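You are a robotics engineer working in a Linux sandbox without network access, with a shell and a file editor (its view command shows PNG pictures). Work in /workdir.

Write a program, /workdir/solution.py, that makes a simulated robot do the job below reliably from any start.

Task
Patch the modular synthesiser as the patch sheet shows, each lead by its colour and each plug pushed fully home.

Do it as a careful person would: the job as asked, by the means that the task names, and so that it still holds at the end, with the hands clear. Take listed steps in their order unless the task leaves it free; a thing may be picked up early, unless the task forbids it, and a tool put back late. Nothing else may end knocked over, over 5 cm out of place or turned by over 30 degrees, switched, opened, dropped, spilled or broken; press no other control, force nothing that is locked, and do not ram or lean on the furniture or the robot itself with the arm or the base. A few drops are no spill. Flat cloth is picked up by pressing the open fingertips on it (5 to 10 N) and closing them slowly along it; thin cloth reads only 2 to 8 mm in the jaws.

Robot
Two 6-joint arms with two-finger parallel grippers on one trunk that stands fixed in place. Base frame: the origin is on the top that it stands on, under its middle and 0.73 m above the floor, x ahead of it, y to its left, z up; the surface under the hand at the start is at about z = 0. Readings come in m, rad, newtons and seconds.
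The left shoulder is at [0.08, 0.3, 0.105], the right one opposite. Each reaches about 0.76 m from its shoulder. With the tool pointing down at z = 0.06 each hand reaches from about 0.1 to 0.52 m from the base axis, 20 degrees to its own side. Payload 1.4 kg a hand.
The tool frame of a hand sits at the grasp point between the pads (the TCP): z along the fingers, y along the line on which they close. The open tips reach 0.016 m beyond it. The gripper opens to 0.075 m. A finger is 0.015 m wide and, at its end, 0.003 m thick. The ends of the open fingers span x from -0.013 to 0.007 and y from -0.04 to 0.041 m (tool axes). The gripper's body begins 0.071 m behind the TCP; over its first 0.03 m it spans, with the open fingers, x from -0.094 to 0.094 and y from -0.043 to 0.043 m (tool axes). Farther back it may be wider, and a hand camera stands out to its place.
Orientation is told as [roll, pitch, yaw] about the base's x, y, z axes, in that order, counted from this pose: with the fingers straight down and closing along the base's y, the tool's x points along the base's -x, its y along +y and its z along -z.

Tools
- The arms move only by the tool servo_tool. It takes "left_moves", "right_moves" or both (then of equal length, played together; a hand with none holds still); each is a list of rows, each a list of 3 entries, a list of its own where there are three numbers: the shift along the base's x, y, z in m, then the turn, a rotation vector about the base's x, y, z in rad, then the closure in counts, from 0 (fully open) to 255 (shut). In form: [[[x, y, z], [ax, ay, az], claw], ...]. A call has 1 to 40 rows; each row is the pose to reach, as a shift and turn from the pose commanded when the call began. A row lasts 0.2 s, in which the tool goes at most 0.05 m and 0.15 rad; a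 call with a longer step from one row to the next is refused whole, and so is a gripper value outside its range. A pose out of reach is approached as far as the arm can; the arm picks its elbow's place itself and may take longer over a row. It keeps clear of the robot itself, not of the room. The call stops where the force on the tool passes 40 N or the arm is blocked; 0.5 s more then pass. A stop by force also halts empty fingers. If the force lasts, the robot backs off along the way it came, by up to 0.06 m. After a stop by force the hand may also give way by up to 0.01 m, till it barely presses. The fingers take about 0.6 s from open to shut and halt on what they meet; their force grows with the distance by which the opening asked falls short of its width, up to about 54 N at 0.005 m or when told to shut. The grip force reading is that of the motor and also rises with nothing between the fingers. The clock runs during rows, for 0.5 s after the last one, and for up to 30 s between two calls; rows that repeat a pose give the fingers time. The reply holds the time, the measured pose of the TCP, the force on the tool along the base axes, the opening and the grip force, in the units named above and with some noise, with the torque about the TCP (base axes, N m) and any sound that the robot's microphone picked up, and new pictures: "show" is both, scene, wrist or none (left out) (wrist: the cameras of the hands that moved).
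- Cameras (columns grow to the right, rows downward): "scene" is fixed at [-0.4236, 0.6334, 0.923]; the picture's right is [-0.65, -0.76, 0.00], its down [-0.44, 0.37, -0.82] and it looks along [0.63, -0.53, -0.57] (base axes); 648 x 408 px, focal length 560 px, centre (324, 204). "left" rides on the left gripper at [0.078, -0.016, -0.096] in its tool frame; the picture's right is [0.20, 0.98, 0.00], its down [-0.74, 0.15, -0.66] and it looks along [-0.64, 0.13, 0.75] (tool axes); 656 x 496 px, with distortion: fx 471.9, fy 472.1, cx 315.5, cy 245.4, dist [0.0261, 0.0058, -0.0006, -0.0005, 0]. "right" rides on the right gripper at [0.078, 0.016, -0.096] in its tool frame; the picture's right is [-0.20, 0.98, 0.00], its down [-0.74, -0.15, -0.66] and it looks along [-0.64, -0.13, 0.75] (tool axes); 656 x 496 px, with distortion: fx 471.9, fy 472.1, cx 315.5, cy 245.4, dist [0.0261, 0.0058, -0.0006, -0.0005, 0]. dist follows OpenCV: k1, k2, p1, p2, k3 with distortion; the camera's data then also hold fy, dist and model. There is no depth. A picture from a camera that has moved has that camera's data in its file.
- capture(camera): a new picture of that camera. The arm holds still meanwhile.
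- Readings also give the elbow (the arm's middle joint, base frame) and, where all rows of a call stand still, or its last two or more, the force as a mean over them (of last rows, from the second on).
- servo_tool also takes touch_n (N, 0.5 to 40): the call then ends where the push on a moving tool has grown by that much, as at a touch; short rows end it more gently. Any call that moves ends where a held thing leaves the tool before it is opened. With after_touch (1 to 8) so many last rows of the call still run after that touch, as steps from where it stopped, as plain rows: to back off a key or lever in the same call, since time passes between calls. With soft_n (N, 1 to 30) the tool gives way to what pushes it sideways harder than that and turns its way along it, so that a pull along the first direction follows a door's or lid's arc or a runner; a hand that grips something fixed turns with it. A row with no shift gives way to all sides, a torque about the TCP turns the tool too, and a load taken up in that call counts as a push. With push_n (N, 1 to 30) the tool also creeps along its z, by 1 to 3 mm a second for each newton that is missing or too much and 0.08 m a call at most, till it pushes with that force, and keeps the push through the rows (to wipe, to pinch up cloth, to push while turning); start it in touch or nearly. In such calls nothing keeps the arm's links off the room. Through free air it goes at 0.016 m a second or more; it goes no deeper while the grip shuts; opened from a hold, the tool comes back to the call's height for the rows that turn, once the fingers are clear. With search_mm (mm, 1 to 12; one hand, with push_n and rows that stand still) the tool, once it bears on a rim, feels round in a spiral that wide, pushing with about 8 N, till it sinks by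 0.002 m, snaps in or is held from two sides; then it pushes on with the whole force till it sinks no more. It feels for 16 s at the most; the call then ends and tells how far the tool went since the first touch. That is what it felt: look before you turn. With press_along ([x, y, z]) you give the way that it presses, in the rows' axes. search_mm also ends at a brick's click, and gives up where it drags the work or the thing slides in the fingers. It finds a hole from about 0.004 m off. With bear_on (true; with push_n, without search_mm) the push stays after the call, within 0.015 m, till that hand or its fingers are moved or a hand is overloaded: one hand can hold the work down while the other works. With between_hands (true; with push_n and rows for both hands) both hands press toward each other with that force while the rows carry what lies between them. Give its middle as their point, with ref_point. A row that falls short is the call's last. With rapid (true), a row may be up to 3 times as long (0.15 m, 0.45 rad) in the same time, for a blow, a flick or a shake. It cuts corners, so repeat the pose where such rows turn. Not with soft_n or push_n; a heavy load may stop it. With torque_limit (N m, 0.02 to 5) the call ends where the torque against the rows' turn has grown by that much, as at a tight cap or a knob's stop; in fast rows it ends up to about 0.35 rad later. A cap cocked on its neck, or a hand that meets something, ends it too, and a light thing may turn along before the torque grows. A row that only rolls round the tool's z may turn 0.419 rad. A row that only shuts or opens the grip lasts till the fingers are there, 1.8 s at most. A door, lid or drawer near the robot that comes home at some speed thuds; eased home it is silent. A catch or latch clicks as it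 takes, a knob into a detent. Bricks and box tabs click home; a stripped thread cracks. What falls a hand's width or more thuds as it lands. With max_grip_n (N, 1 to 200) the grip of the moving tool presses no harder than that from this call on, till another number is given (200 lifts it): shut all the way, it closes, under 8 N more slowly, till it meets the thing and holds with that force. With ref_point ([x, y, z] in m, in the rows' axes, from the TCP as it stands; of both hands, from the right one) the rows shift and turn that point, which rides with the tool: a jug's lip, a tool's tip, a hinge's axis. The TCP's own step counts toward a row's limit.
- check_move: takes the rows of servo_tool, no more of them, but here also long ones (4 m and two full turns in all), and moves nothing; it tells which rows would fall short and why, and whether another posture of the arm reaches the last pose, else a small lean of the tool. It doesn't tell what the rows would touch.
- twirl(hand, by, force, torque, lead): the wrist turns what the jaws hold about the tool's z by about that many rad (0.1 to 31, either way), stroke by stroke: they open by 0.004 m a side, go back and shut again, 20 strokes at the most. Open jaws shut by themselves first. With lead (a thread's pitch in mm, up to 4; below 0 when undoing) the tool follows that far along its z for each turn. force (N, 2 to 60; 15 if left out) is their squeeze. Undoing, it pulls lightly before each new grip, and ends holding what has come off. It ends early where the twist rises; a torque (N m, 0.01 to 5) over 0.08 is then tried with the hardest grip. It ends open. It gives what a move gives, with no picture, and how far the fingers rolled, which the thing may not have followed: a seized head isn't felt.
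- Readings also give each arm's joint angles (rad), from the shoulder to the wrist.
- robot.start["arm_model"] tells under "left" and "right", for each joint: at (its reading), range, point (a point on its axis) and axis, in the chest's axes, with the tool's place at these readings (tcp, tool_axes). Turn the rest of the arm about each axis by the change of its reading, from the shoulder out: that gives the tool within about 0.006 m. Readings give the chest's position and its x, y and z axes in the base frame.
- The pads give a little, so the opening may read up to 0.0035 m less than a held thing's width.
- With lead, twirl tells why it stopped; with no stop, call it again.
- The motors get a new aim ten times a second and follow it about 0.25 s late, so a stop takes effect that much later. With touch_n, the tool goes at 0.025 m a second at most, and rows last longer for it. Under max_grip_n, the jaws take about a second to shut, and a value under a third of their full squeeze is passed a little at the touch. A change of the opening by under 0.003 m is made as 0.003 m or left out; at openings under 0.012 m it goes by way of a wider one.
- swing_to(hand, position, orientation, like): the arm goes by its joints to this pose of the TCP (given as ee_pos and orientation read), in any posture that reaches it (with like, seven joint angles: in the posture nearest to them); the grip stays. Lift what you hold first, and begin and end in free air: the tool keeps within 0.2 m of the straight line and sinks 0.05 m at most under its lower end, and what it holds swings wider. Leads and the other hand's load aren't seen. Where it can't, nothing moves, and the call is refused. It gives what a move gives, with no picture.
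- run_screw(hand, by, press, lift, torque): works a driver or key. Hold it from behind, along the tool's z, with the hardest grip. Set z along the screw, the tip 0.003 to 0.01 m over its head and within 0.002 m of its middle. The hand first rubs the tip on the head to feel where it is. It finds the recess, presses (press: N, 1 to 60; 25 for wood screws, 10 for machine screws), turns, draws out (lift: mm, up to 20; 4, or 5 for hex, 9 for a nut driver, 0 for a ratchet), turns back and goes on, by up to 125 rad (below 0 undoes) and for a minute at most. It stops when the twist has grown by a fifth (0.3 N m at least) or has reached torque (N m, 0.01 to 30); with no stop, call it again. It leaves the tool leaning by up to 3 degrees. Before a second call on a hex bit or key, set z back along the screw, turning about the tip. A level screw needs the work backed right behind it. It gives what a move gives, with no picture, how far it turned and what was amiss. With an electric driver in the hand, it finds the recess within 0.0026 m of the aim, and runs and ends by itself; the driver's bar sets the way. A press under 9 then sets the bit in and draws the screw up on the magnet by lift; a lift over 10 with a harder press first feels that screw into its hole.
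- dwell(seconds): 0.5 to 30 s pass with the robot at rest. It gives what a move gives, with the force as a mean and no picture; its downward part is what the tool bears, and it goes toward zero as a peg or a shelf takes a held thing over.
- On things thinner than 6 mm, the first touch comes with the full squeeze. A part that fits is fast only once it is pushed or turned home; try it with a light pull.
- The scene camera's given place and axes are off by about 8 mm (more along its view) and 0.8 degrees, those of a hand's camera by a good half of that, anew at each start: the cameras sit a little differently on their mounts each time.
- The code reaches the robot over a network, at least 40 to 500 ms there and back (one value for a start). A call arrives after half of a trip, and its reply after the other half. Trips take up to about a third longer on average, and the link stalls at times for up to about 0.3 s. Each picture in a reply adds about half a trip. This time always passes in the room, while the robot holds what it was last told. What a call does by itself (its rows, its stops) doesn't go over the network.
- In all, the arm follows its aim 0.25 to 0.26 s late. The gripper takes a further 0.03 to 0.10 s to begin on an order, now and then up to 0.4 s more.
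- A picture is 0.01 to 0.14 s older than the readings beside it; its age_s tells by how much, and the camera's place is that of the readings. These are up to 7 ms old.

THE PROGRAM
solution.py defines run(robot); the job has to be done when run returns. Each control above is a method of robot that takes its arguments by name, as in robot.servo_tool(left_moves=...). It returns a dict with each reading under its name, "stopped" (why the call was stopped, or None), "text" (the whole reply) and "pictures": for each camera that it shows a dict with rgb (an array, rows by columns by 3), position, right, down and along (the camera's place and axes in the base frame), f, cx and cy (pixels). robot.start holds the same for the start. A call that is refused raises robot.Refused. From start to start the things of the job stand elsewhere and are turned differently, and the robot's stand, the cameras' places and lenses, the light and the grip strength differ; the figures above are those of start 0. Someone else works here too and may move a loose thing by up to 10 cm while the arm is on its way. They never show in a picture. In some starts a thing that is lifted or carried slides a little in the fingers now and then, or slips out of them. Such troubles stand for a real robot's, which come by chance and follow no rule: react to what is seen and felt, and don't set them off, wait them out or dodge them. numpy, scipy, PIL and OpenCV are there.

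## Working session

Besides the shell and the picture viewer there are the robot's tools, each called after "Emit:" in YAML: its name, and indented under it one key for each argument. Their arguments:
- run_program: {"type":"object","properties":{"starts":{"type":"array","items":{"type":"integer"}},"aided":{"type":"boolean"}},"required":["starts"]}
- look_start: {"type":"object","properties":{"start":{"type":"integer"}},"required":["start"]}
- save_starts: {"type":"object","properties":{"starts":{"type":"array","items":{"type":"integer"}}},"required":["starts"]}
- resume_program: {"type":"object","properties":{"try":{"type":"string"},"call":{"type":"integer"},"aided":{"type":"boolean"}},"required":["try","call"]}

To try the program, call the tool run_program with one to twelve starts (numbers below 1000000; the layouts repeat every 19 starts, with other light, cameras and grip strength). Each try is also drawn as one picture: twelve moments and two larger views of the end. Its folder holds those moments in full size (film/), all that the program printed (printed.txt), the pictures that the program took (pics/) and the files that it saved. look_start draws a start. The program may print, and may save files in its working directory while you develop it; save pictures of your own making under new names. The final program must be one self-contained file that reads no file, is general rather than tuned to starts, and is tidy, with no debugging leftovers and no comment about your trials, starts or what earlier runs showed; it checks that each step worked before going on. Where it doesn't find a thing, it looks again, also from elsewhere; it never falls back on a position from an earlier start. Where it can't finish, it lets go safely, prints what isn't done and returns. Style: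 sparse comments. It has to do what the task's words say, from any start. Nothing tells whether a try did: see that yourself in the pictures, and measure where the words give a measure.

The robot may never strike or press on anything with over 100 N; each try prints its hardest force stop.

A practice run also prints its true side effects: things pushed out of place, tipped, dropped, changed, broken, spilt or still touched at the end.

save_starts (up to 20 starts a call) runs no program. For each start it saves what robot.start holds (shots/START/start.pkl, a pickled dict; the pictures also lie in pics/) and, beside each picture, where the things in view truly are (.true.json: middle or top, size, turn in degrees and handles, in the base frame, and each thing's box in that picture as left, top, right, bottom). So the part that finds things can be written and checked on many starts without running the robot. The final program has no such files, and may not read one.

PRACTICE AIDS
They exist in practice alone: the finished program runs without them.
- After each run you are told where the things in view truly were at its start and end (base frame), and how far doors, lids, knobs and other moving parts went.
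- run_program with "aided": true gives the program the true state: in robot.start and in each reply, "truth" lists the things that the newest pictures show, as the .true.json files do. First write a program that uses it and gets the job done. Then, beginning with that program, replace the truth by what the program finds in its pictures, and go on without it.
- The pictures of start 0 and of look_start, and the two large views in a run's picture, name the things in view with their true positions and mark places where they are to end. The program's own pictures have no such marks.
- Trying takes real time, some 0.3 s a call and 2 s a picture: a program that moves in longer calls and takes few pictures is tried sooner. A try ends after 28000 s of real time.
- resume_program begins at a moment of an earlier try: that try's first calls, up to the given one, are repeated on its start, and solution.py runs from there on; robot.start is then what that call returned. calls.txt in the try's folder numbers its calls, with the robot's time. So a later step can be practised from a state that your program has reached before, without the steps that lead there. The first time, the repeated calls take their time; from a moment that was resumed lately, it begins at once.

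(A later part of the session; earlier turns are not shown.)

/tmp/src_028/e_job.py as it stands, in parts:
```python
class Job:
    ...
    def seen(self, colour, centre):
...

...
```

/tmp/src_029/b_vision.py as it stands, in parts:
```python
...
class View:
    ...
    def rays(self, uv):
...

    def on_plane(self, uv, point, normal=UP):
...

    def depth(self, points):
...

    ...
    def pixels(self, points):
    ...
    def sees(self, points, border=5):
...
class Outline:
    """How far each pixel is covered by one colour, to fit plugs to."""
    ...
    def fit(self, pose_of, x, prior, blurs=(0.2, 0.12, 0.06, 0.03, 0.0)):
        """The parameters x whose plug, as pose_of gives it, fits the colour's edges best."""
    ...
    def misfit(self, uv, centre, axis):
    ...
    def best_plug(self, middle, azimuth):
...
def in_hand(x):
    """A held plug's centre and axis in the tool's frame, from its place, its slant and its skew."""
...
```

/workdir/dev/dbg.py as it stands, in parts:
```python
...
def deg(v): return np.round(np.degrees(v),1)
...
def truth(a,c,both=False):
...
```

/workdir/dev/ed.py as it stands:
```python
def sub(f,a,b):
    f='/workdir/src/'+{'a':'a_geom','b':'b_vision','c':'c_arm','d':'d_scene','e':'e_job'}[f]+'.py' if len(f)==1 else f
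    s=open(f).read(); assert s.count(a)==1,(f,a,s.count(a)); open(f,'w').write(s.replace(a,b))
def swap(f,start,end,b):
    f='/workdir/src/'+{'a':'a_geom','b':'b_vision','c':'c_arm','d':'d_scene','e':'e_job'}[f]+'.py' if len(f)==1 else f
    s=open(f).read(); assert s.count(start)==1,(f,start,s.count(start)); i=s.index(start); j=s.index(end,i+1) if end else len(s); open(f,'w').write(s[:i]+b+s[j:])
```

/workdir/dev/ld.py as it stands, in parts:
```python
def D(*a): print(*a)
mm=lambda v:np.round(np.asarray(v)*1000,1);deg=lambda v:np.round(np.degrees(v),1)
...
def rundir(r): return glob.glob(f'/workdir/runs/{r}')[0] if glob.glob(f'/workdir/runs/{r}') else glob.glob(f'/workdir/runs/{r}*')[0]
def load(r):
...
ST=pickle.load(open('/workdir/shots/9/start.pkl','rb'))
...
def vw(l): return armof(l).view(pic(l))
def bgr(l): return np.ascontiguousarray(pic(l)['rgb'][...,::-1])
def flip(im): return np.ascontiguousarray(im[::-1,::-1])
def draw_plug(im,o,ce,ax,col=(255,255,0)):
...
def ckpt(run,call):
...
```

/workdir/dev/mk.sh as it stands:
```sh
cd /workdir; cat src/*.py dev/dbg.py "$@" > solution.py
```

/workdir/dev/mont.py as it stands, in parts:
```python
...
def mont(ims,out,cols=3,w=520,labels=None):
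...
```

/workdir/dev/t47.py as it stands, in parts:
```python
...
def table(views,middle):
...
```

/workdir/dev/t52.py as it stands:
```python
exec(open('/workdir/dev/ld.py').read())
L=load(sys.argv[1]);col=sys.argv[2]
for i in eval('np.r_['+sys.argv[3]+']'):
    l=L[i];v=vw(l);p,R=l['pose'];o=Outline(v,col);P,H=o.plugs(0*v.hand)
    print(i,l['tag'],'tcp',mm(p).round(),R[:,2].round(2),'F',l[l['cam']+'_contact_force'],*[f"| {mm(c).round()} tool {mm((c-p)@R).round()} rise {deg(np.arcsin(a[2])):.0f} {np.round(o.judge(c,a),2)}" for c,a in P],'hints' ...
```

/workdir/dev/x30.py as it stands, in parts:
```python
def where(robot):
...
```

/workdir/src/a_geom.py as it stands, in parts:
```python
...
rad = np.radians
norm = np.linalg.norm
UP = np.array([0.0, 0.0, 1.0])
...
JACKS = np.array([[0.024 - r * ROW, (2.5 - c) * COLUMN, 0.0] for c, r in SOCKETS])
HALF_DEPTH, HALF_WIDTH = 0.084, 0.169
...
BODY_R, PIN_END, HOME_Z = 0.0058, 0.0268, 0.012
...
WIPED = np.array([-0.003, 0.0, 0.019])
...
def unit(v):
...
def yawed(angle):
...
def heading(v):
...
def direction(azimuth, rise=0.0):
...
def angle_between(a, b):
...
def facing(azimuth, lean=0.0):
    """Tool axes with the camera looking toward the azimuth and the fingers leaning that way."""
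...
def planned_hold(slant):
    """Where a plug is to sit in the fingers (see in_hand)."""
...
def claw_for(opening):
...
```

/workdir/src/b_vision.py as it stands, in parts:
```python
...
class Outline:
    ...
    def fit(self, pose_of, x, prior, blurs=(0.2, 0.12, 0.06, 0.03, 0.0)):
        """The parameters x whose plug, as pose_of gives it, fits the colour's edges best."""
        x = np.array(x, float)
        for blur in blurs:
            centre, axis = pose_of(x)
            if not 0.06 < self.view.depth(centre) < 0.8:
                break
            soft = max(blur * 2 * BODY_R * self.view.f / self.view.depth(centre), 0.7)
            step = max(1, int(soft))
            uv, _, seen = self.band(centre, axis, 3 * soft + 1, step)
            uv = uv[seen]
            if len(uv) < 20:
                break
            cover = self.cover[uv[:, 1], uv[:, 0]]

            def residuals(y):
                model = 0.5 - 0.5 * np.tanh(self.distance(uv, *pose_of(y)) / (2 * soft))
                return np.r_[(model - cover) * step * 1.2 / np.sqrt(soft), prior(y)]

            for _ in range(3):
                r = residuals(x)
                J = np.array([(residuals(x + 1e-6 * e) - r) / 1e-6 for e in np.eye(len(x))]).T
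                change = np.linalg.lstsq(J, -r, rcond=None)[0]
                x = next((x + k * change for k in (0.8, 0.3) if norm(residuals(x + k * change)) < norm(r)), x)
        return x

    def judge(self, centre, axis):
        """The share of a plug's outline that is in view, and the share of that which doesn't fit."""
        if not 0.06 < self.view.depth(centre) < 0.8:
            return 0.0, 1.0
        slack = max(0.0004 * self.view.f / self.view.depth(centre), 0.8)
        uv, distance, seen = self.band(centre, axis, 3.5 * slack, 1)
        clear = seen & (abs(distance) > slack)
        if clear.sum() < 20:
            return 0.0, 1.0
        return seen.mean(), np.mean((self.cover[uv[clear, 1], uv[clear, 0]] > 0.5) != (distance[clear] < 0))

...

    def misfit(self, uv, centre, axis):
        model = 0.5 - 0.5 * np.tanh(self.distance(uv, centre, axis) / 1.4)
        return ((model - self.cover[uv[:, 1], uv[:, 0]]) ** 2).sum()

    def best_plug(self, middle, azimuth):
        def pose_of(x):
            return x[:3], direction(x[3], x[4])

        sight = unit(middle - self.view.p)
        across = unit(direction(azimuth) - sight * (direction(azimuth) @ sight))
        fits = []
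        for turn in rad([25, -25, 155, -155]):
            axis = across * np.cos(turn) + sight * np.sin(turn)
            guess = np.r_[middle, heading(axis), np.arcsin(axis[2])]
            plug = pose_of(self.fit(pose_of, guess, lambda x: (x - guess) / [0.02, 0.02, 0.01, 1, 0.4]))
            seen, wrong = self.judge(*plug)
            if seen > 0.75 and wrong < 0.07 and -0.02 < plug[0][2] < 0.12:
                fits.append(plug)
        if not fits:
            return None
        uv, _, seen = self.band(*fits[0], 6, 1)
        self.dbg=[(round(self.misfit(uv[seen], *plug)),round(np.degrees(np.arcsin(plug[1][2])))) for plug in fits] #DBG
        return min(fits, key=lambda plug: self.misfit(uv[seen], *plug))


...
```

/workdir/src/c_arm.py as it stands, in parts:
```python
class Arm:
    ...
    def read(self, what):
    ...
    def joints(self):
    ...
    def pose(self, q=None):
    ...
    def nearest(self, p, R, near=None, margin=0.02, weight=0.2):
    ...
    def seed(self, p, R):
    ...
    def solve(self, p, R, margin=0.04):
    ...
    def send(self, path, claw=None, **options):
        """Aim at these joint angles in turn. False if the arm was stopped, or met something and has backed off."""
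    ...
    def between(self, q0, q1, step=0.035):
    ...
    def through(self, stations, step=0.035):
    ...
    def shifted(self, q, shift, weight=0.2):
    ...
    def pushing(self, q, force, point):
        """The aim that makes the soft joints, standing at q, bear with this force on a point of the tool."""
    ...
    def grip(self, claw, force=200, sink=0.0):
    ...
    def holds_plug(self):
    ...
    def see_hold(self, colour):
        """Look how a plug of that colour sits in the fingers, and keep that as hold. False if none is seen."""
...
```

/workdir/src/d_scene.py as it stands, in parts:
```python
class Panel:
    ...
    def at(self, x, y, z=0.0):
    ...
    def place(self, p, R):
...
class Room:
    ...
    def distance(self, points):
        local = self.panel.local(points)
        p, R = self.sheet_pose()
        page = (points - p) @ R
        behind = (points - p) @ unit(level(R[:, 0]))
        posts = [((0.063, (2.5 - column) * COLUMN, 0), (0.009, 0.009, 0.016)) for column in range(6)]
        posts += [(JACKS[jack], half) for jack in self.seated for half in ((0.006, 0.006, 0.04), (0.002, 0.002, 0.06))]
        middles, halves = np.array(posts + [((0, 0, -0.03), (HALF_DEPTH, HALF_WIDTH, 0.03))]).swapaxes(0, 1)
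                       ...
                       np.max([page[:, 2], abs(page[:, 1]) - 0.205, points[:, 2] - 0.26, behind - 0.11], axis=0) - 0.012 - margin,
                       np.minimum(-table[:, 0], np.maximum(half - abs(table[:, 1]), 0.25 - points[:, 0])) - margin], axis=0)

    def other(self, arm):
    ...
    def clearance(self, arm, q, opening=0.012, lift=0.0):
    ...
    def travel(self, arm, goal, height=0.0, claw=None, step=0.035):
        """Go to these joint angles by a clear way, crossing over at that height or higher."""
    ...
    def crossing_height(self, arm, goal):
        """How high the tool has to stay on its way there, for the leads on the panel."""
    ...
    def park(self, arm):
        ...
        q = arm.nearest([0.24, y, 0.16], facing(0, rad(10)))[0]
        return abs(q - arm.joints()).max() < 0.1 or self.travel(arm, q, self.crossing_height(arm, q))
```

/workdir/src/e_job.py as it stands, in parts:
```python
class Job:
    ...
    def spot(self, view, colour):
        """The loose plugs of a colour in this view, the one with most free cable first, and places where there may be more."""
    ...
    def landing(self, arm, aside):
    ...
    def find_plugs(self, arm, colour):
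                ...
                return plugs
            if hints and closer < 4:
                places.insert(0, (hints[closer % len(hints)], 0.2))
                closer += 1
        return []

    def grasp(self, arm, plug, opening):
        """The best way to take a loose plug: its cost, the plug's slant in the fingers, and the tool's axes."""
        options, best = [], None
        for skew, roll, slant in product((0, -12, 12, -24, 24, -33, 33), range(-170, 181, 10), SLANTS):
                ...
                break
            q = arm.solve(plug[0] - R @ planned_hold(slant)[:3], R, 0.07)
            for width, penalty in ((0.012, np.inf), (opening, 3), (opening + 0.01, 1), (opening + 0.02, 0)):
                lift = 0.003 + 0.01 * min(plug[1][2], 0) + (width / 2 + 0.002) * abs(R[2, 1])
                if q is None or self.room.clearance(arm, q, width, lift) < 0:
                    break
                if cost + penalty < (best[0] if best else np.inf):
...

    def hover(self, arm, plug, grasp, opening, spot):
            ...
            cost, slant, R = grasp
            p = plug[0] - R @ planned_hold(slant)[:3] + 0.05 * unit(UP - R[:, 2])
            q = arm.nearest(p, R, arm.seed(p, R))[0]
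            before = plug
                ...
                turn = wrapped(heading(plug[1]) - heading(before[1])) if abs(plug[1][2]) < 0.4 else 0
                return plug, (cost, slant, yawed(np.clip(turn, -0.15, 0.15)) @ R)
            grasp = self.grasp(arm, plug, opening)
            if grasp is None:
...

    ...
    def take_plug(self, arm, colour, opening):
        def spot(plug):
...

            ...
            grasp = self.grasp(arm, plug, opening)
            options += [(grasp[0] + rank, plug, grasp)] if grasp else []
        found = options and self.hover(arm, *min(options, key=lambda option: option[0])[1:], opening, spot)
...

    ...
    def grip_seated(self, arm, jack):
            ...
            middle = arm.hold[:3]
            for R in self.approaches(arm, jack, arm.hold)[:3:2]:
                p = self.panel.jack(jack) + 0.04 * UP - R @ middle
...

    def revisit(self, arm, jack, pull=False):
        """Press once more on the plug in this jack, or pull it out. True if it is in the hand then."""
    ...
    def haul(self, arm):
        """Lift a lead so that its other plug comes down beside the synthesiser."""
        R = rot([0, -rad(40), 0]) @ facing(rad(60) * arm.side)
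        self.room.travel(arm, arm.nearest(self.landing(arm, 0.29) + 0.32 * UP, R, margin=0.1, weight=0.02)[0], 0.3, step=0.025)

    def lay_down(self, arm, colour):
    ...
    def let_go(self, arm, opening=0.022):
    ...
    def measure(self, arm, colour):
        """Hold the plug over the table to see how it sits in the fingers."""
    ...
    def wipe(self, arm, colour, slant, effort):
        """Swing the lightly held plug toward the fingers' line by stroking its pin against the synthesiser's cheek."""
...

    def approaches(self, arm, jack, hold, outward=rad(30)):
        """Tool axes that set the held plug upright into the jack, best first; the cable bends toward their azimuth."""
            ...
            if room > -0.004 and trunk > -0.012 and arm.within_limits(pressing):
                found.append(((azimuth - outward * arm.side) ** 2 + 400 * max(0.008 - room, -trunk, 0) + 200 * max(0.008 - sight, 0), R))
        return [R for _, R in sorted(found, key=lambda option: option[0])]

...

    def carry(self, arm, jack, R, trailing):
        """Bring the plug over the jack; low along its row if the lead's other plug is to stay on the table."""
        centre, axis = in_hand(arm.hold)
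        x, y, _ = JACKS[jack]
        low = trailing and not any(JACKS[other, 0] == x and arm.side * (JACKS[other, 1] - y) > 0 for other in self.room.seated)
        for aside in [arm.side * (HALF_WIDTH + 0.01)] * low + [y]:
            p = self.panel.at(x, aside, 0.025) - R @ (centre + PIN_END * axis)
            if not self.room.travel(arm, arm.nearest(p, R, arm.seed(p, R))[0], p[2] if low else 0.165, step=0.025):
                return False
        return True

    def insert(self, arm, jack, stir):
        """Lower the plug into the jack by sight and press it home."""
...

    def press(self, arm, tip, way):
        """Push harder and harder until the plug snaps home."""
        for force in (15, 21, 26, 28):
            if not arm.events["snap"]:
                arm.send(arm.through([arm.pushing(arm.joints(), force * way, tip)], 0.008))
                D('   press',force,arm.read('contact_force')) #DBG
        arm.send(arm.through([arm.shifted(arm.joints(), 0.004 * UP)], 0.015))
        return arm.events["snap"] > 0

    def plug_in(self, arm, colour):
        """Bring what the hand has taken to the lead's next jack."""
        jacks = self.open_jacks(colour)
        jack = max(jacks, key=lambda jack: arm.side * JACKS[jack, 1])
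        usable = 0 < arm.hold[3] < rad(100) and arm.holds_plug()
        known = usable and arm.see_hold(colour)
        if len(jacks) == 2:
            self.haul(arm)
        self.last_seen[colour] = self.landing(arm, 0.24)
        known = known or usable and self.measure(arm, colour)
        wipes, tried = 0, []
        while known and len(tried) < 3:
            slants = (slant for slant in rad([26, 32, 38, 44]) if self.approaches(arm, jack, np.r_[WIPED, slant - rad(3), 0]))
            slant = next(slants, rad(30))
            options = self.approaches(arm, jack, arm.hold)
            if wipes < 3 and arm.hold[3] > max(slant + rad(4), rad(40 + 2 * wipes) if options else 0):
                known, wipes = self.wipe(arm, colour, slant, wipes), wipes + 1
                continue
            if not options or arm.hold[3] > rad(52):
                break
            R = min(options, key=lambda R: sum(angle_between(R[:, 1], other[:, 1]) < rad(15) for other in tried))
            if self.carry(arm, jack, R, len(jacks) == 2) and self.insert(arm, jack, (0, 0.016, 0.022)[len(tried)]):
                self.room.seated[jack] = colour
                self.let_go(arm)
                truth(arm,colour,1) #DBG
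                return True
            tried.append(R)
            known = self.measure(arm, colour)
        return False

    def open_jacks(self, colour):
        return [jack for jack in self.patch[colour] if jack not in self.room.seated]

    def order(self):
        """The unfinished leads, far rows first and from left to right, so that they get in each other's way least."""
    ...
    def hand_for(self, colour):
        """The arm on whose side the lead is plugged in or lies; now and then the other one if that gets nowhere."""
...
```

View /workdir/pics/z.png

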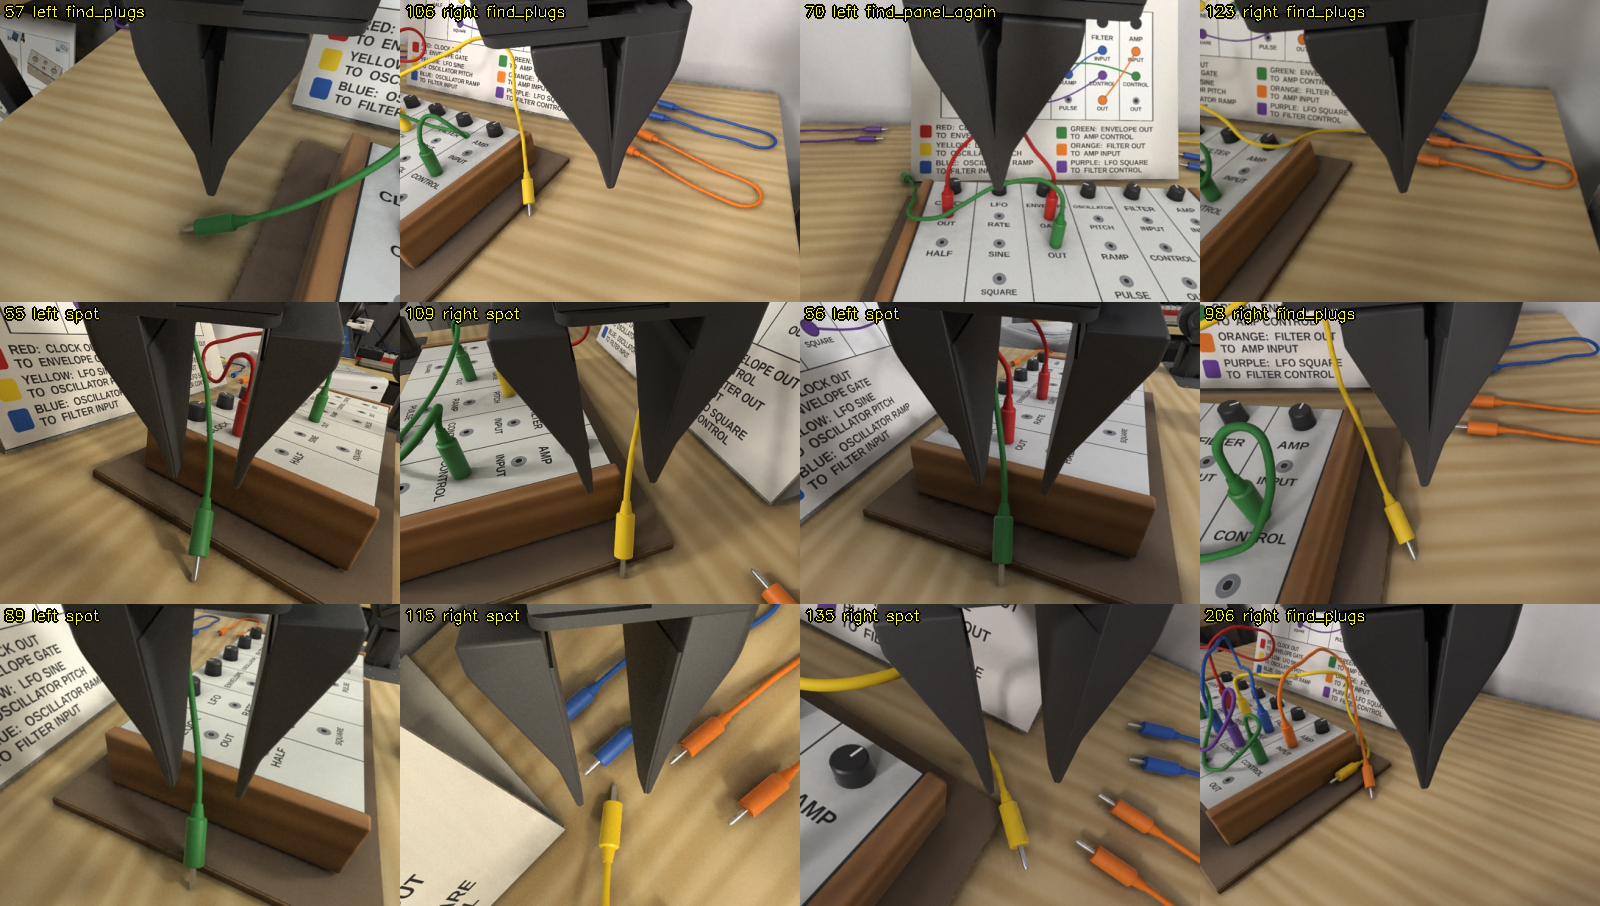

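```bash
cd /workdir && cat > /tmp/e2.py <<'EOF'
exec(open('/workdir/dev/ed.py').read())
# vision: touching plugs
swap('b','        return seen.mean(), np.mean((self.cover','    def misfit(','''        wrong = (self.cover[uv[clear, 1], uv[clear, 0]] > 0.5) != (distance[clear] < 0)
        middle, tail = self.view.pixels(np.array([centre, centre - 0.02 * axis]))
        crossed = (distance[clear] > 0) & ((uv[clear] - middle) @ (tail - middle) > 0)
        return seen.mean(), np.mean(wrong * np.where(crossed, 0.3, 1))

    def plugs(self, ignored):
        """The plugs in view, as (centre, axis toward the pin), and the places of what may be more of them."""
        view = self.view
        rows, columns = np.nonzero(self.mask)
        if not len(rows):
            return [], []
        uv = np.c_[columns, rows]
        thickness = cv2.distanceTransform(self.mask, cv2.DIST_L2, 5)[rows, columns]
        depths = np.minimum(view.depth(view.on_plane(uv, BODY_R * UP)), 0.5)
        core = np.zeros_like(self.mask)
        core[rows, columns] = thickness * depths / view.f > 0.0043
        count, labels = cv2.connectedComponents(core & (ignored == 0))
        blobs = [(labels[rows, columns] == label, True) for label in range(1, count)]
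        plugs, hints = [], []
        while blobs:
            blob, whole = blobs.pop()
            widest = thickness[blob].max()
            part = blob & (thickness > 0.75 * widest)
            if part.sum() < 10 or view.hsv[rows[part], columns[part], 1].mean() < self.saturation + 0.04:
                continue
            ray = view.rays(uv[part].mean(0))[0]
            middle = view.p + ray * min(BODY_R * view.f / widest, depths[part].mean())
            if middle[2] > 0.12 or view.depth(middle) > 0.48:
                continue
            spread = np.cov(view.on_plane(uv[part], middle)[:, :2].T)
            plug = self.best_plug(middle, heading(np.linalg.eigh(spread)[1][:, 1]))
            if plug is None and whole:
                # It may be two plugs that touch: try the blob's ends one by one.
                hints.append(view.p + ray * min(1.5 * view.depth(middle), depths[part].mean()))
                ends = [uv[blob].mean(0)]
                for _ in range(3):
                    ends.append(uv[blob][norm(uv[blob][:, None] - ends, axis=2).min(1).argmax()])
                    blobs.append((blob & (norm(uv - ends[-1], axis=1) * depths < 0.016 * view.f), False))
            elif plug and all(norm(plug[0] - other[0]) > 0.011 for other in plugs):
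                plugs.append(plug)
        return plugs, hints

''')
sub('b','if seen > 0.75 and wrong < 0.07','if seen > 0.62 and wrong < 0.07')
# room
sub('d','np.minimum(-table[:, 0], np.maximum','np.minimum(-table[:, 0] - 0.005, np.maximum')
swap('d','        return abs(q - arm.joints()).max() < 0.1 or',None,'''        for _ in range(3):
            if abs(q - arm.joints()).max() < 0.1 or self.travel(arm, q, self.crossing_height(arm, q)):
                return
            arm.send(arm.through([arm.shifted(arm.joints(), [0, 0.04 * arm.side, 0.02], weight=0.02)], 0.015))
''')
# job
swap('e','    def grasp(self, arm, plug, opening):','        options, best = [], None','''    def fits(self, arm, plug, slant, R, opening):
        q = arm.solve(plug[0] - R @ planned_hold(slant)[:3], R, 0.07)
        lift = 0.003 + 0.01 * min(plug[1][2], 0) + (opening / 2 + 0.002) * abs(R[2, 1])
        return q is not None and self.room.clearance(arm, q, opening, lift) >= 0

    def grasp(self, arm, plug, opening):
        """The best way to take a loose plug: its cost, the plug's slant in the fingers, and the tool's axes."""
''')
sub('e','''            q = arm.solve(plug[0] - R @ planned_hold(slant)[:3], R, 0.07)
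            for width, penalty in ((0.012, np.inf), (opening, 3), (opening + 0.01, 1), (opening + 0.02, 0)):
                lift = 0.003 + 0.01 * min(plug[1][2], 0) + (width / 2 + 0.002) * abs(R[2, 1])
                if q is None or self.room.clearance(arm, q, width, lift) < 0:
''','''            for width, penalty in ((0.012, np.inf), (opening, 3), (opening + 0.01, 1), (opening + 0.02, 0)):
                if not self.fits(arm, plug, slant, R, width):
''')
sub('e','''+ 0.05 * unit(UP - R[:, 2])
            q = arm.nearest''','''+ 0.05 * unit(UP - R[:, 2] - 0.8 * R[2, 1] * R[:, 1])
            q = arm.nearest''')
sub('e','''                return plug, (cost, slant, yawed(np.clip(turn, -0.15, 0.15)) @ R)
''','''                for turned in (yawed(np.clip(turn, -0.15, 0.15)) @ R, R):
                    if leeway > 0.8 or self.fits(arm, plug, slant, turned, 0.016):
                        return plug, (cost, slant, turned)
''')
sub('e','grasp[0] + rank, plug','grasp[0] + 0.6 * rank, plug')
sub('e','''            if hints and closer < 4:
''','''            if hints and closer < 4:
                self.last_seen[colour] = hints[0]
''')
sub('e','''        self.room.travel(arm, arm.nearest(self.landing(arm, 0.29) + 0.32 * UP, R, margin=0.1, weight=0.02)[0], 0.3, step=0.025)
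''','''        q = arm.nearest(self.landing(arm, 0.29) + 0.32 * UP, R, margin=0.1, weight=0.02)[0]
        return any(self.room.travel(arm, q, height, step=0.025) for height in (0.3, 0.12))

    def cross(self, arm, way):
        """Take a hanging lead along the synthesiser's front, out to the far side (1) or back (-1)."""
        stations = []
        for aside, azimuth, lean in ((0.27, 30, 0), (0.25, -90, 5), (0.05, -95, 20), (-0.13, -85, 30))[::way]:
            p, R = self.panel.at(-0.08, aside * arm.side, 0.2), facing(rad(azimuth) * arm.side, rad(lean))
            p[0] = max(p[0], 0.24 if aside > 0.2 else 0.17)
            stations.append(arm.nearest(p, R, arm.seed(p, R), 0.08, 0.04)[0])
        return self.room.travel(arm, stations[0], 0.25, step=0.025) and arm.send(arm.through(stations[1:], 0.02))
''')
swap('e','    def carry(self','    def insert(','''    def carry(self, arm, jack, R, trailing):
        """Bring the plug over the jack; low from the side if the lead's other plug is to stay on the table."""
        centre, axis = in_hand(arm.hold)
        x, y, _ = JACKS[jack]
        low = trailing and not any(JACKS[other, 0] == x and JACKS[other, 1] / y > 1 for other in self.room.seated)
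        for aside in [arm.side * (HALF_WIDTH + 0.01 if arm.side * y > 0 else -0.13)] * low + [y]:
            p = self.panel.at(x, aside, 0.025) - R @ (centre + PIN_END * axis)
            if not self.room.travel(arm, arm.nearest(p, R, arm.seed(p, R))[0], p[2] if low else 0.165, step=0.025):
                return False
        return True

''')
swap('e','    def press(self','    def open_jacks(','''    def press(self, arm, tip, way):
        """Push harder and harder until the plug snaps home; one that jams is let go once, to right itself."""
        for force in (15, 21, 0, 21, 26, 28):
            if arm.events["snap"]:
                break
            arm.send(arm.through([arm.pushing(arm.joints(), force * way, tip)], 0.008))
            D('   press',force,arm.read('contact_force')) #DBG
            if not force:
                arm.grip(claw_for(0.014))
                arm.grip(255)
        arm.send(arm.through([arm.shifted(arm.joints(), 0.004 * UP)], 0.015))
        return arm.events["snap"] > 0

    def next_jack(self, arm, jacks):
        """The jack to fill and the azimuth to face: the first plug's cable should hang out over a cheek."""
        def outward(jack):
            return rad(85) * np.sign(JACKS[jack, 1])

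        def overhang(jack):
            options = self.approaches(arm, jack, np.r_[WIPED, rad(30), 0], outward(jack))
            reach = -0.15 * options[0][:, 0] @ direction(outward(jack)) if options else -1
            return abs(JACKS[jack, 1]) + reach + 0.08 * (arm.side * JACKS[jack, 1] > 0)

        if len(jacks) == 1:
            return jacks[0], rad(30) * arm.side
        jack = max(jacks, key=overhang)
        return jack, outward(jack)

    def plug_in(self, arm, colour):
        """Bring what the hand has taken to the lead's next jack."""
        first = len(self.open_jacks(colour)) == 2
        usable = 0 < arm.hold[3] < rad(100) and arm.holds_plug()
        known = usable and arm.see_hold(colour)
        if first:
            self.haul(arm)
        jack, azimuth = self.next_jack(arm, self.open_jacks(colour))
        far = first and arm.side * JACKS[jack, 1] < 0
        self.last_seen[colour] = self.landing(arm, 0.24)
        known = known or usable and self.measure(arm, colour)
        wipes, tried = 0, []
        while known and len(tried) < 3:
            slants = (slant for slant in rad([26, 32, 38, 44]) if self.approaches(arm, jack, np.r_[WIPED, slant - rad(3), 0], azimuth))
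            slant = next(slants, rad(30))
            options = self.approaches(arm, jack, arm.hold, azimuth)
            if wipes < 3 and arm.hold[3] > max(slant + rad(4), rad(40 + 2 * wipes) if options else 0):
                known, wipes = self.wipe(arm, colour, slant, wipes), wipes + 1
                continue
            if not options or arm.hold[3] > rad(52):
                break
            R = min(options, key=lambda R: sum(angle_between(R[:, 1], other[:, 1]) < rad(15) for other in tried))
            if (not far or self.cross(arm, 1)) and self.carry(arm, jack, R, first) and self.insert(arm, jack, (0, 0.016, 0.022)[len(tried)]):
                self.room.seated[jack] = colour
                self.last_seen[colour] = self.landing(arm, -0.24 if far else 0.24) + [0.04, 0, 0]
                self.let_go(arm)
                truth(arm,colour,1) #DBG
                if not arm.events["snap"]:
                    self.revisit(arm, jack)
                return True
            tried.append(R)
            if far:
                self.cross(arm, -1)
            known = self.measure(arm, colour)
        return False

''')
sub('e','def approaches(self, arm, jack, hold, outward=rad(30)):','def approaches(self, arm, jack, hold, wanted):')
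sub('e','(azimuth - outward * arm.side) ** 2','(azimuth - wanted) ** 2')
sub('e','self.approaches(arm, jack, arm.hold)[:3:2]','self.approaches(arm, jack, arm.hold, rad(30) * arm.side)[:3:2]')
EOF
python3 /tmp/e2.py; python3 dev/t52.py 029_start34 red 28:34 | cut -c60-; cat > dev/t54.py <<'EOF'
exec(open('/workdir/dev/ld.py').read())
class Rb: pass
PATCH=dict(red=[0,5],yellow=[3,7],purple=[4,11],green=[6,14],blue=[8,10],orange=[12,13])
for lay,(x,y,yaw) in {2:(206,-24,-2.3),15:(223,18,-6.4),14:(246,-61,1.4),11:(246,32,-1.2),9:(297,27,2.5),8:(348,37,-5.1),10:(368,30,-2.3)}.items():
    rb=Rb();rb.start=ST;j=Job(rb);j.panel.place(np.array([x,y])/1e3,yawed(rad(yaw)));j.room.board=j.panel.p,j.panel.R;j.patch=PATCH
    j.last_seen={c:np.array([.4,-.3 if c in('yellow','blue','orange') else .3,0]) for c in PATCH}
    for a in j.arms:
        q=a.nearest([0.24,a.side*max(0.33,a.side*j.panel.p[1]+0.38),0.16],facing(0,rad(10)))[0];a.readings[a.name+'_joint angles']=np.insert(q,2,0)
    o=[]
    for c in j.order():
      for k in range(2):
        a=j.hand_for(c);jack,az=j.next_jack(a,j.open_jacks(c))
        A=j.approaches(a,jack,np.r_[-0.004,0,0.021,rad(31),0],az)
        o.append(f"{a.name[0]}{jack}:"+(f"{deg(heading(-A[0][:,0])):.0f}({len(A)})" if A else 'NO'));j.room.seated[jack]=c
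    print(lay,*o)
    for a in j.arms:
        P=[];j.room.travel=lambda a,q,*x,**k:P.append(q) or True;a.through=lambda s,st:s;a.send=lambda s:P.extend(s)
        print('   ',mm(min(j.room.clearance(a,q) for u,v in zip(P,P[1:]) for q in a.between(u,v))),[(deg(heading(-a.pose(q)[1][:,0])).round(),deg(np.arcsin(-a.pose(q)[1][2,0])).round(),mm(a.pose(q)[0][2]).round()) for q in P] if 0 else np.array([(deg(heading(-a.pose(q)[1][:,0])),deg(np.arcsin(-a.pose(q)[1][2,0])),mm(a.pose(q)[0][2])) for q in P]).round().ravel(),end='')
    print()
EOF
python3 dev/t54.py
```

```text
5.4, -0.1, -3.8] | [385. 241. 112.] tool [-37. -57.  62.] rise 49 [1.   0.07] hints [442. 351.  24.]
3.9, -2.1, -2.6] | [403. 245.  98.] tool [-48. -90.  68.] rise 48 [1.   0.07] hints [452. 359.  14.]
5.3, -1.3, -3.0] hints [445. 202.  50.] [458. 361.   6.]
3.5, -0.3, 0.2] hints [459. 358.   6.]
6.8, -0.6, -2.7] hints [458. 355.   6.]
.2, -0.5, -2.2] hints [435. 444.   6.] [445. 410.   6.] [444. 350.  32.]
2 l0:40(17) l5:30(16) r3:70(13) l7:20(14) r10:-30(17) r8:-30(16) l14:-80(12) r6:-20(12) l4:-20(12) l11:-0(10) r13:-50(10) r12:-0(14)Traceback (most recent call last):
  File "/workdir/dev/t54.py", line 18, in <module>
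    print('   ',mm(min(j.room.clearance(a,q) for u,v in zip(P,P[1:]) for q in a.between(u,v))),[(deg(heading(-a.pose(q)[1][:,0])).round(),deg(np.arcsin(-a.pose(q)[1][2,0])).round(),mm(a.pose(q)[0][2]).round()) for q in P] if 0 else np.array([(deg(heading(-a.pose(q)[1][:,0])),deg(np.arcsin(-a.pose(q)[1][2,0])),mm(a.pose(q)[0][2])) for q in P]).round().ravel(),end='')
                   ~~~^^^^^^^^^^^^^^^^^^^^^^^^^^^^^^^^^^^^^^^^^^^^^^^^^^^^^^^^^^^^^^^^^^^^^^^
ValueError: min() iterable argument is empty
```

```bash
cd /workdir && python3 - <<'EOF'
s=open('dev/t54.py').read()
s=s.replace("a.send=lambda s:P.extend(s)\n","a.send=lambda s:P.extend(s);j.cross(a,1)\n")
s+='''
j.room.seated.pop(13);j.room.seated.pop(12);arm=j.arms[1];centre,axis=in_hand(np.r_[-0.004,0,0.021,rad(31),0]);jack=13
for az in range(-70,100,10):
    R=facing(rad(az),rad(31));p=j.panel.jack(jack)+HOME_Z*UP-R@centre;q=arm.solve(p,R,0.1)
    if q is not None: print(az,mm(j.room.clearance(arm,q,0.022)),mm(j.room.distance(np.linspace(p + R @ arm.eye, j.panel.jack(jack), 20)[:-5]).min()),end=' | ')
'''
open('dev/t54.py','w').write(s)
EOF
python3 dev/t54.py; cat > /tmp/t.py <<'EOF'
exec(open('/workdir/dev/ld.py').read())
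L=load('029_start34');ims=[]
for i in (29,32):
    v=vw(L[i]);o=Outline(v,'red');J=o.judge;im=bgr(L[i]);F=[]
    def judge(c,a):
        r=J(c,a);F.append((c,a,r));return r
    o.judge=judge;o.plugs(0*v.hand)
    for k in range(0,len(F),4):
        c,a,r=min(F[k:k+4],key=lambda f:f[2][1])
        if c[1]>0.3:
            print(i,mm(c),deg(heading(a)),deg(np.arcsin(a[2])),np.round(r,3));m=im.copy();draw_plug(m,o,c,a);u,w=v.pixels(np.array([.46,.35,0])).astype(int);ims.append(cv2.resize(m[max(w-60,0):w+60,u-60:u+60],(300,300)))
mont(ims,'/workdir/pics/z.png',4,300,['']*len(ims))
EOF
python3 /tmp/t.py
```

```text
2 l0:40(17) l5:30(16) r3:70(13) l7:20(14) r10:-30(17) r8:-30(16) l14:-80(12) r6:-20(12) l4:-20(12) l11:-0(10) r13:-50(10) r12:-0(14)
    36.2 [ 35.  26. 306. -96.  18. 306. -96.  26. 259. -85.  30. 228.]    68.2 [-34.  30. 306.  95.  14. 318.  97.  26. 260.  85.  30. 252.]
15 l0:50(18) l5:30(16) r3:100(14) l7:30(15) r10:-40(17) r8:-20(15) l14:-80(13) r6:-20(13) l4:30(16) l11:10(12) r13:-30(12) r12:10(12)
    74.6 [ 34.  30. 305. -95.  13. 320. -97.  27. 261. -85.  30. 252.]    34.0 [-35.  25. 306.  96.  19. 304.  96.  26. 259.  85.  28. 220.]
14 l0:40(17) l5:20(15) r3:70(15) l7:10(12) r10:-30(17) r8:-30(17) l14:-70(11) r6:-30(15) l4:20(13) l11:-0(11) r13:-60(11) r12:-30(15)
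    10.1 [ 33.  15. 261. -95.  21. 297. -96.  27. 261. -84.  22. 168.]    87.6 [-33.  32. 304.  94.   7. 332.  98.  28. 265.  85.  30. 252.]
11 l0:60(19) l5:30(17) r3:70(14) l7:30(15) r10:-30(17) r8:-30(16) l14:-70(14) r6:-20(13) l4:30(16) l11:20(14) r13:-10(11) r12:-30(16)
    79.8 [ 34.  30. 305. -95.  12. 322. -97.  27. 261. -85.  30. 252.]    36.1 [-35.  24. 306.  96.  20. 303.  96.  26. 259.  84.  27. 209.]
9 l0:60(19) l5:30(17) r3:80(14) l7:30(14) r10:-30(17) r8:-30(16) l14:-70(14) r6:-20(14) l4:40(17) l11:20(13) r12:-40(17) r13:70(10)
    81.0 [ 34.  30. 306. -95.  14. 319. -98.  27. 263. -86.  32. 255.]    63.9 [-35.  25. 306.  96.  19. 305.  98.  28. 263.  84.  27. 206.]
8 l0:60(18) l5:30(17) r3:100(12) l7:30(15) r10:-40(17) r8:-30(16) l14:-80(14) r6:-20(13) l4:50(18) l11:20(14) r13:-10(12) r12:-30(17)
    88.6 [  34.   31.  306.  -94.    9.  313. -100.   28.  271.  -86.   33.  256.]    39.1 [-35.  23. 305.  95.  20. 300. 100.  31. 273.  82.  21. 143.]
10 l0:60(18) l5:30(16) r3:70(12) l7:30(14) r10:-30(17) r8:-30(16) l14:-80(14) r6:-20(13) l4:50(18) l11:20(14) r13:-50(10) r12:-30(17)
    96.9 [  35.   31.  307.  -94.   10.  311. -100.   29.  273.  -85.   32.  237.]    43.4 [-35.  25. 304.  95.  17. 301. 101.  32. 277.  82.  22. 147.]
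-60 -5.5 4.0 | -50 -2.0 -4.3 | -40 -5.9 3.1 | -30 -5.8 13.6 | -20 -6.8 8.1 | -10 -2.1 2.5 | 0 0.0 -3.4 | 10 -4.7 -2.5 | 20 -4.3 3.4 | 30 -6.0 9.0 | 40 -4.9 14.5 | 50 0.6 18.4 | 60 5.4 18.4 | 70 9.9 18.4 | 80 9.9 18.4 | 90 9.9 18.4 | 29 [366.9 358.  126.5] -161.9 51.8 [1.    0.161]
29 [366.9 358.  126.5] -161.9 51.8 [1.    0.161]
29 [416.  353.2  56. ] -73.7 -39.4 [1.    0.182]
29 [431.  353.5  50.2] -53.7 -12.9 [1.    0.179]
32 [429.5 324.2  60. ] -20.5 -75.0 [1.    0.193]
32 [424.8 319.4  70.9] 5.0 -74.5 [1.    0.191]
32 [446.1 340.8  22.1] -101.0 -16.0 [1.    0.141]
32 [452.  336.9  35.2] -38.6 -26.0 [1.    0.221]
```

View /workdir/pics/z.png

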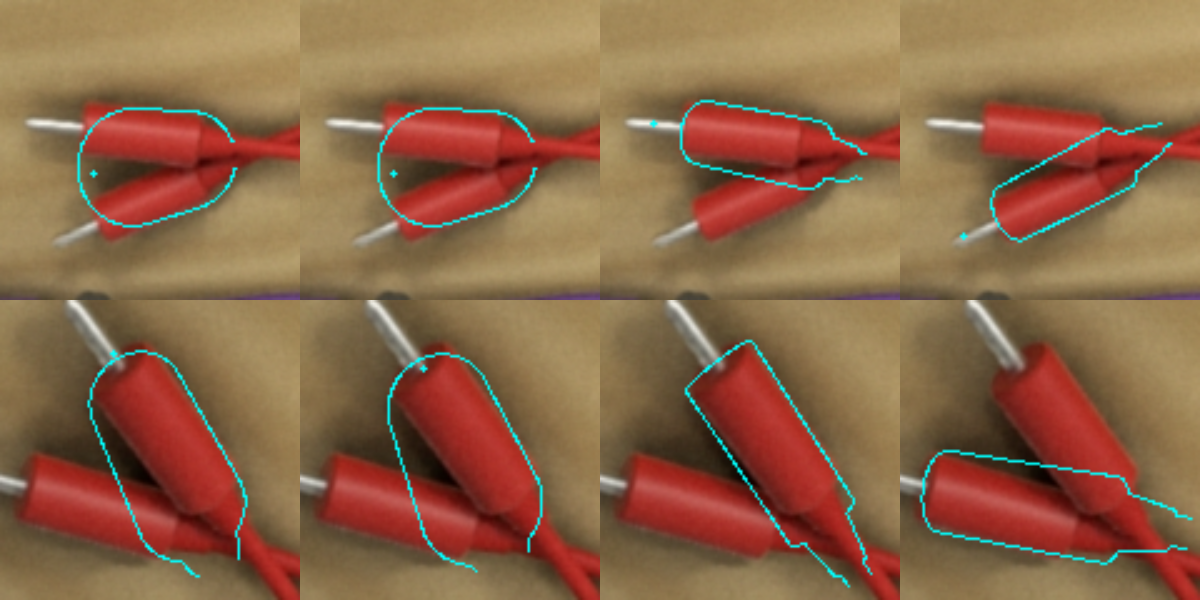

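```bash
cd /workdir && cat > /tmp/e3.py <<'EOF'
exec(open('/workdir/dev/ed.py').read())
sub('b','''            spread = np.cov(view.on_plane(uv[part], middle)[:, :2].T)
            plug = self.best_plug(middle, heading(np.linalg.eigh(spread)[1][:, 1]))
''','''            azimuth = heading(np.linalg.eigh(np.cov(view.on_plane(uv[part], middle)[:, :2].T))[1][:, 1])
            plug = self.best_plug(middle if whole else view.p + ray * depths[part].mean(), azimuth, lying=not whole)
''')
sub('b','# It may be two plugs that touch:','# It may be two plugs that lie against each other:')
sub('b','< 0.016 * view.f), False))','< 0.021 * view.f), False))')
swap('b','    def best_plug(','            seen, wrong = self.judge(*plug)','''    def best_plug(self, middle, azimuth, lying):
        def pose_of(x):
            return x[:3], direction(x[3], x[4])

        sight = unit(middle - self.view.p)
        across = unit(direction(azimuth) - sight * (direction(azimuth) @ sight))
        spread = [0.02, 0.02, 0.0005, 1, 0.01] if lying else [0.02, 0.02, 0.01, 1, 0.4]
        fits = []
        for turn in rad([25, -25, 155, -155]):
            axis = direction(azimuth + turn) if lying else across * np.cos(turn) + sight * np.sin(turn)
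            guess = np.r_[middle, heading(axis), np.arcsin(axis[2])]
            plug = pose_of(self.fit(pose_of, guess, lambda x: (x - guess) / spread))
''')
EOF
python3 /tmp/e3.py; python3 /tmp/t.py; sed -i "s/Outline(v,'red')/Outline(v,'red',0.4)/" /tmp/t.py;  python3 /tmp/t.py
```

```text
29 [366.9 358.  126.5] -161.9 51.8 [1.    0.161]
29 [450.5 348.8   7. ] -110.7 -0.0 [1.    0.105]
29 [450.4 348.5   6.9] -108.9 0.0 [1.   0.08]
29 [450.4 348.5   6.9] -109.0 0.0 [1.    0.082]
32 [429.5 324.2  60. ] -20.5 -75.0 [1.    0.193]
32 [452.4 346.2   8.1] -106.3 -1.8 [1.    0.081]
32 [452.4 346.2   8.1] -106.3 -1.8 [1.    0.083]
32 [469.1 347.1   8.2] -60.6 0.3 [1.    0.111]
29 [367.3 358.1 126. ] -161.9 51.8 [1.    0.164]
29 [450.3 348.5   6.8] -108.3 0.1 [1.    0.073]
29 [450.3 348.4   6.8] -108.7 0.0 [1.    0.078]
29 [452.5 348.4   6.6] -126.1 -0.2 [1.    0.255]
32 [453.4 337.9  33. ] -38.5 -25.1 [1.    0.207]
32 [469.3 347.3   7.8] -61.0 0.3 [1.    0.111]
32 [469.3 347.3   7.8] -61.0 0.3 [1.    0.111]
32 [469.3 347.3   7.8] -61.0 0.3 [1.    0.111]
32 [452.8 346.5   6.2] -97.7 -19.2 [1.    0.098]
32 [453.1 347.2   5.7] -104.4 -0.4 [1.    0.078]
32 [453.1 347.2   5.7] -104.4 -0.4 [1.    0.078]
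32 [453.1 347.2   5.7] -104.4 -0.4 [1.    0.078]
```

```bash
cd /workdir && python3 - <<'EOF'
exec(open('/workdir/dev/ed.py').read())
sub('b','wrong < 0.07 and','wrong < (0.115 if lying else 0.065) and')
sub('e','''+ 400 * max(0.008 - room, -trunk, 0) + 200 * max(0.008 - sight, 0), R))''','''+ 400 * max(0.008 - room, -trunk, 0) + 200 * max(0.008 - sight, 0), R))''')
sub('e','(azimuth - wanted) ** 2','0.7 * abs(azimuth - wanted)')
EOF
cat > dev/t55.py <<'EOF'
# detections against truth
exec(open('/workdir/dev/ld.py').read())
n=bad=0;ims=[];tags=[];t0=time.time()
for r in sorted(glob.glob(f'/workdir/runs/{sys.argv[1]}*')):
    r=r.split('/')[-1];L=load(r);C=[(int(a),int(b),c) for a,b,c in re.findall(r'\[(\d+) c\d+ t\d+\] CHECKPOINT (\d+) (\w+)',open(rundir(r)+'/notes.txt').read())]
    for (a,call,col),b in zip(C,[c[0] for c in C[1:]]+[len(L)]):
        j=ckpt(r,call)
        for i in range(a,b):
            if L[i]['tag'] not in('find_plugs','spot') or (r=='029_start34' and 38<i<76): continue
            v=vw(L[i]);T=[np.array(t['centre']) for t in L[i]['truth'] if t['name']==col+' patch plug']
            for c,ax in j.spot(v,col)[0]:
                n+=1;e=min([norm(c-t) for t in T]+[1])
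                if e>0.02:
                    bad+=1;m=bgr(L[i]);o=Outline(v,col);draw_plug(m,o,c,ax);u,w=np.clip(v.pixels(c).astype(int),90,[566,406]);ims.append(flip(m[w-90:w+90,u-90:u+90]));tags.append(f'{r[9:]} {i} {e*1e3:.0f}')
print(n,bad,time.time()-t0);mont(ims[:32],'/workdir/pics/z.png',8,180,tags)
EOF
python3 dev/t55.py 029
```

```text
345 41 210.8330795764923
```

View /workdir/pics/z.png

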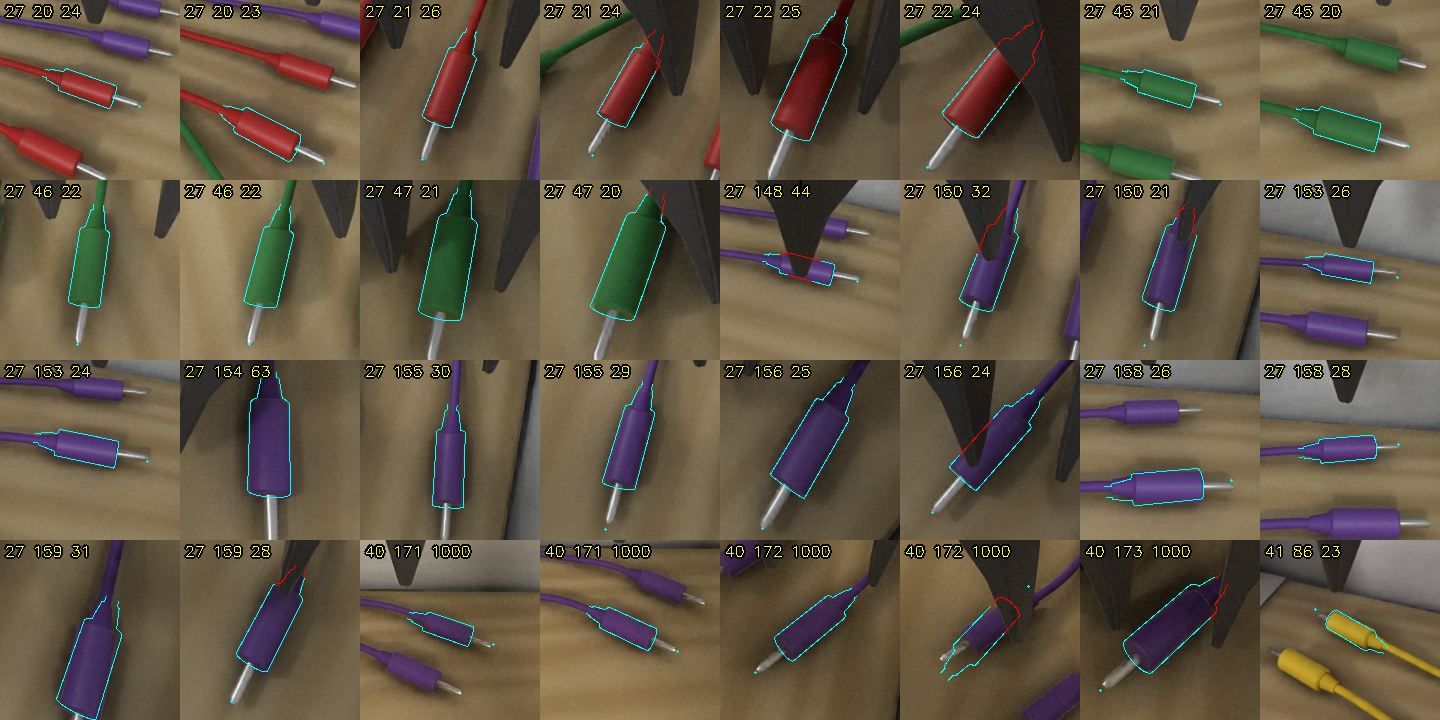

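```bash
cd /workdir && python3 - <<'EOF'
exec(open('/workdir/dev/ed.py').read())
sub('b','''            if seen > 0.62 and wrong''','''            least = 0.62 if self.view.sees(plug[0] + 0.016 * plug[1]) else 0.75
            if seen > least and wrong''')
EOF
python3 dev/t54.py | grep -v '^ ' | cut -c1-150; sh dev/mk.sh
```

```text
2 l0:40(17) l5:30(16) r3:70(13) l7:20(14) r10:-30(17) r8:-30(16) l14:-80(12) r6:-20(12) l4:-20(12) l11:-0(10) r12:-0(14) r13:70(10)
15 l0:50(18) l5:30(16) r3:100(14) l7:30(15) r10:-40(17) r8:-20(15) l14:-80(13) r6:-20(13) l4:30(16) l11:10(12) r12:10(12) r13:70(12)
14 l0:40(17) l5:20(15) r3:70(15) l7:10(12) r10:-30(17) r8:-30(17) l14:-70(11) r6:-30(15) l4:20(13) l11:-0(11) r12:-40(15) r13:70(11)
11 l0:60(19) l5:30(17) r3:70(14) l7:30(15) r10:-30(17) r8:-30(16) l14:-70(14) r6:-20(13) l4:30(16) l11:20(14) r12:-30(16) r13:70(11)
9 l0:60(19) l5:30(17) r3:80(14) l7:30(14) r10:-30(17) r8:-30(16) l14:-70(14) r6:-20(14) l4:40(17) l11:20(13) r12:-40(17) r13:70(10)
8 l0:60(18) l5:30(17) r3:100(12) l7:30(15) r10:-40(17) r8:-30(16) l14:-80(14) r6:-20(13) l4:50(18) l11:20(14) r12:-40(17) r13:70(12)
10 l0:60(18) l5:30(16) r3:70(12) l7:30(14) r10:-30(17) r8:-30(16) l14:-80(14) r6:-20(13) l4:50(18) l11:20(14) r12:-40(17) r13:70(10)
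-60 -5.5 4.0 | -50 -2.0 -4.3 | -40 -5.9 3.1 | -30 -5.8 13.6 | -20 -6.8 8.1 | -10 -2.1 2.5 | 0 0.0 -3.4 | 10 -4.7 -2.5 | 20 -4.3 3.4 | 30 -6.0 9.0 | 40
```

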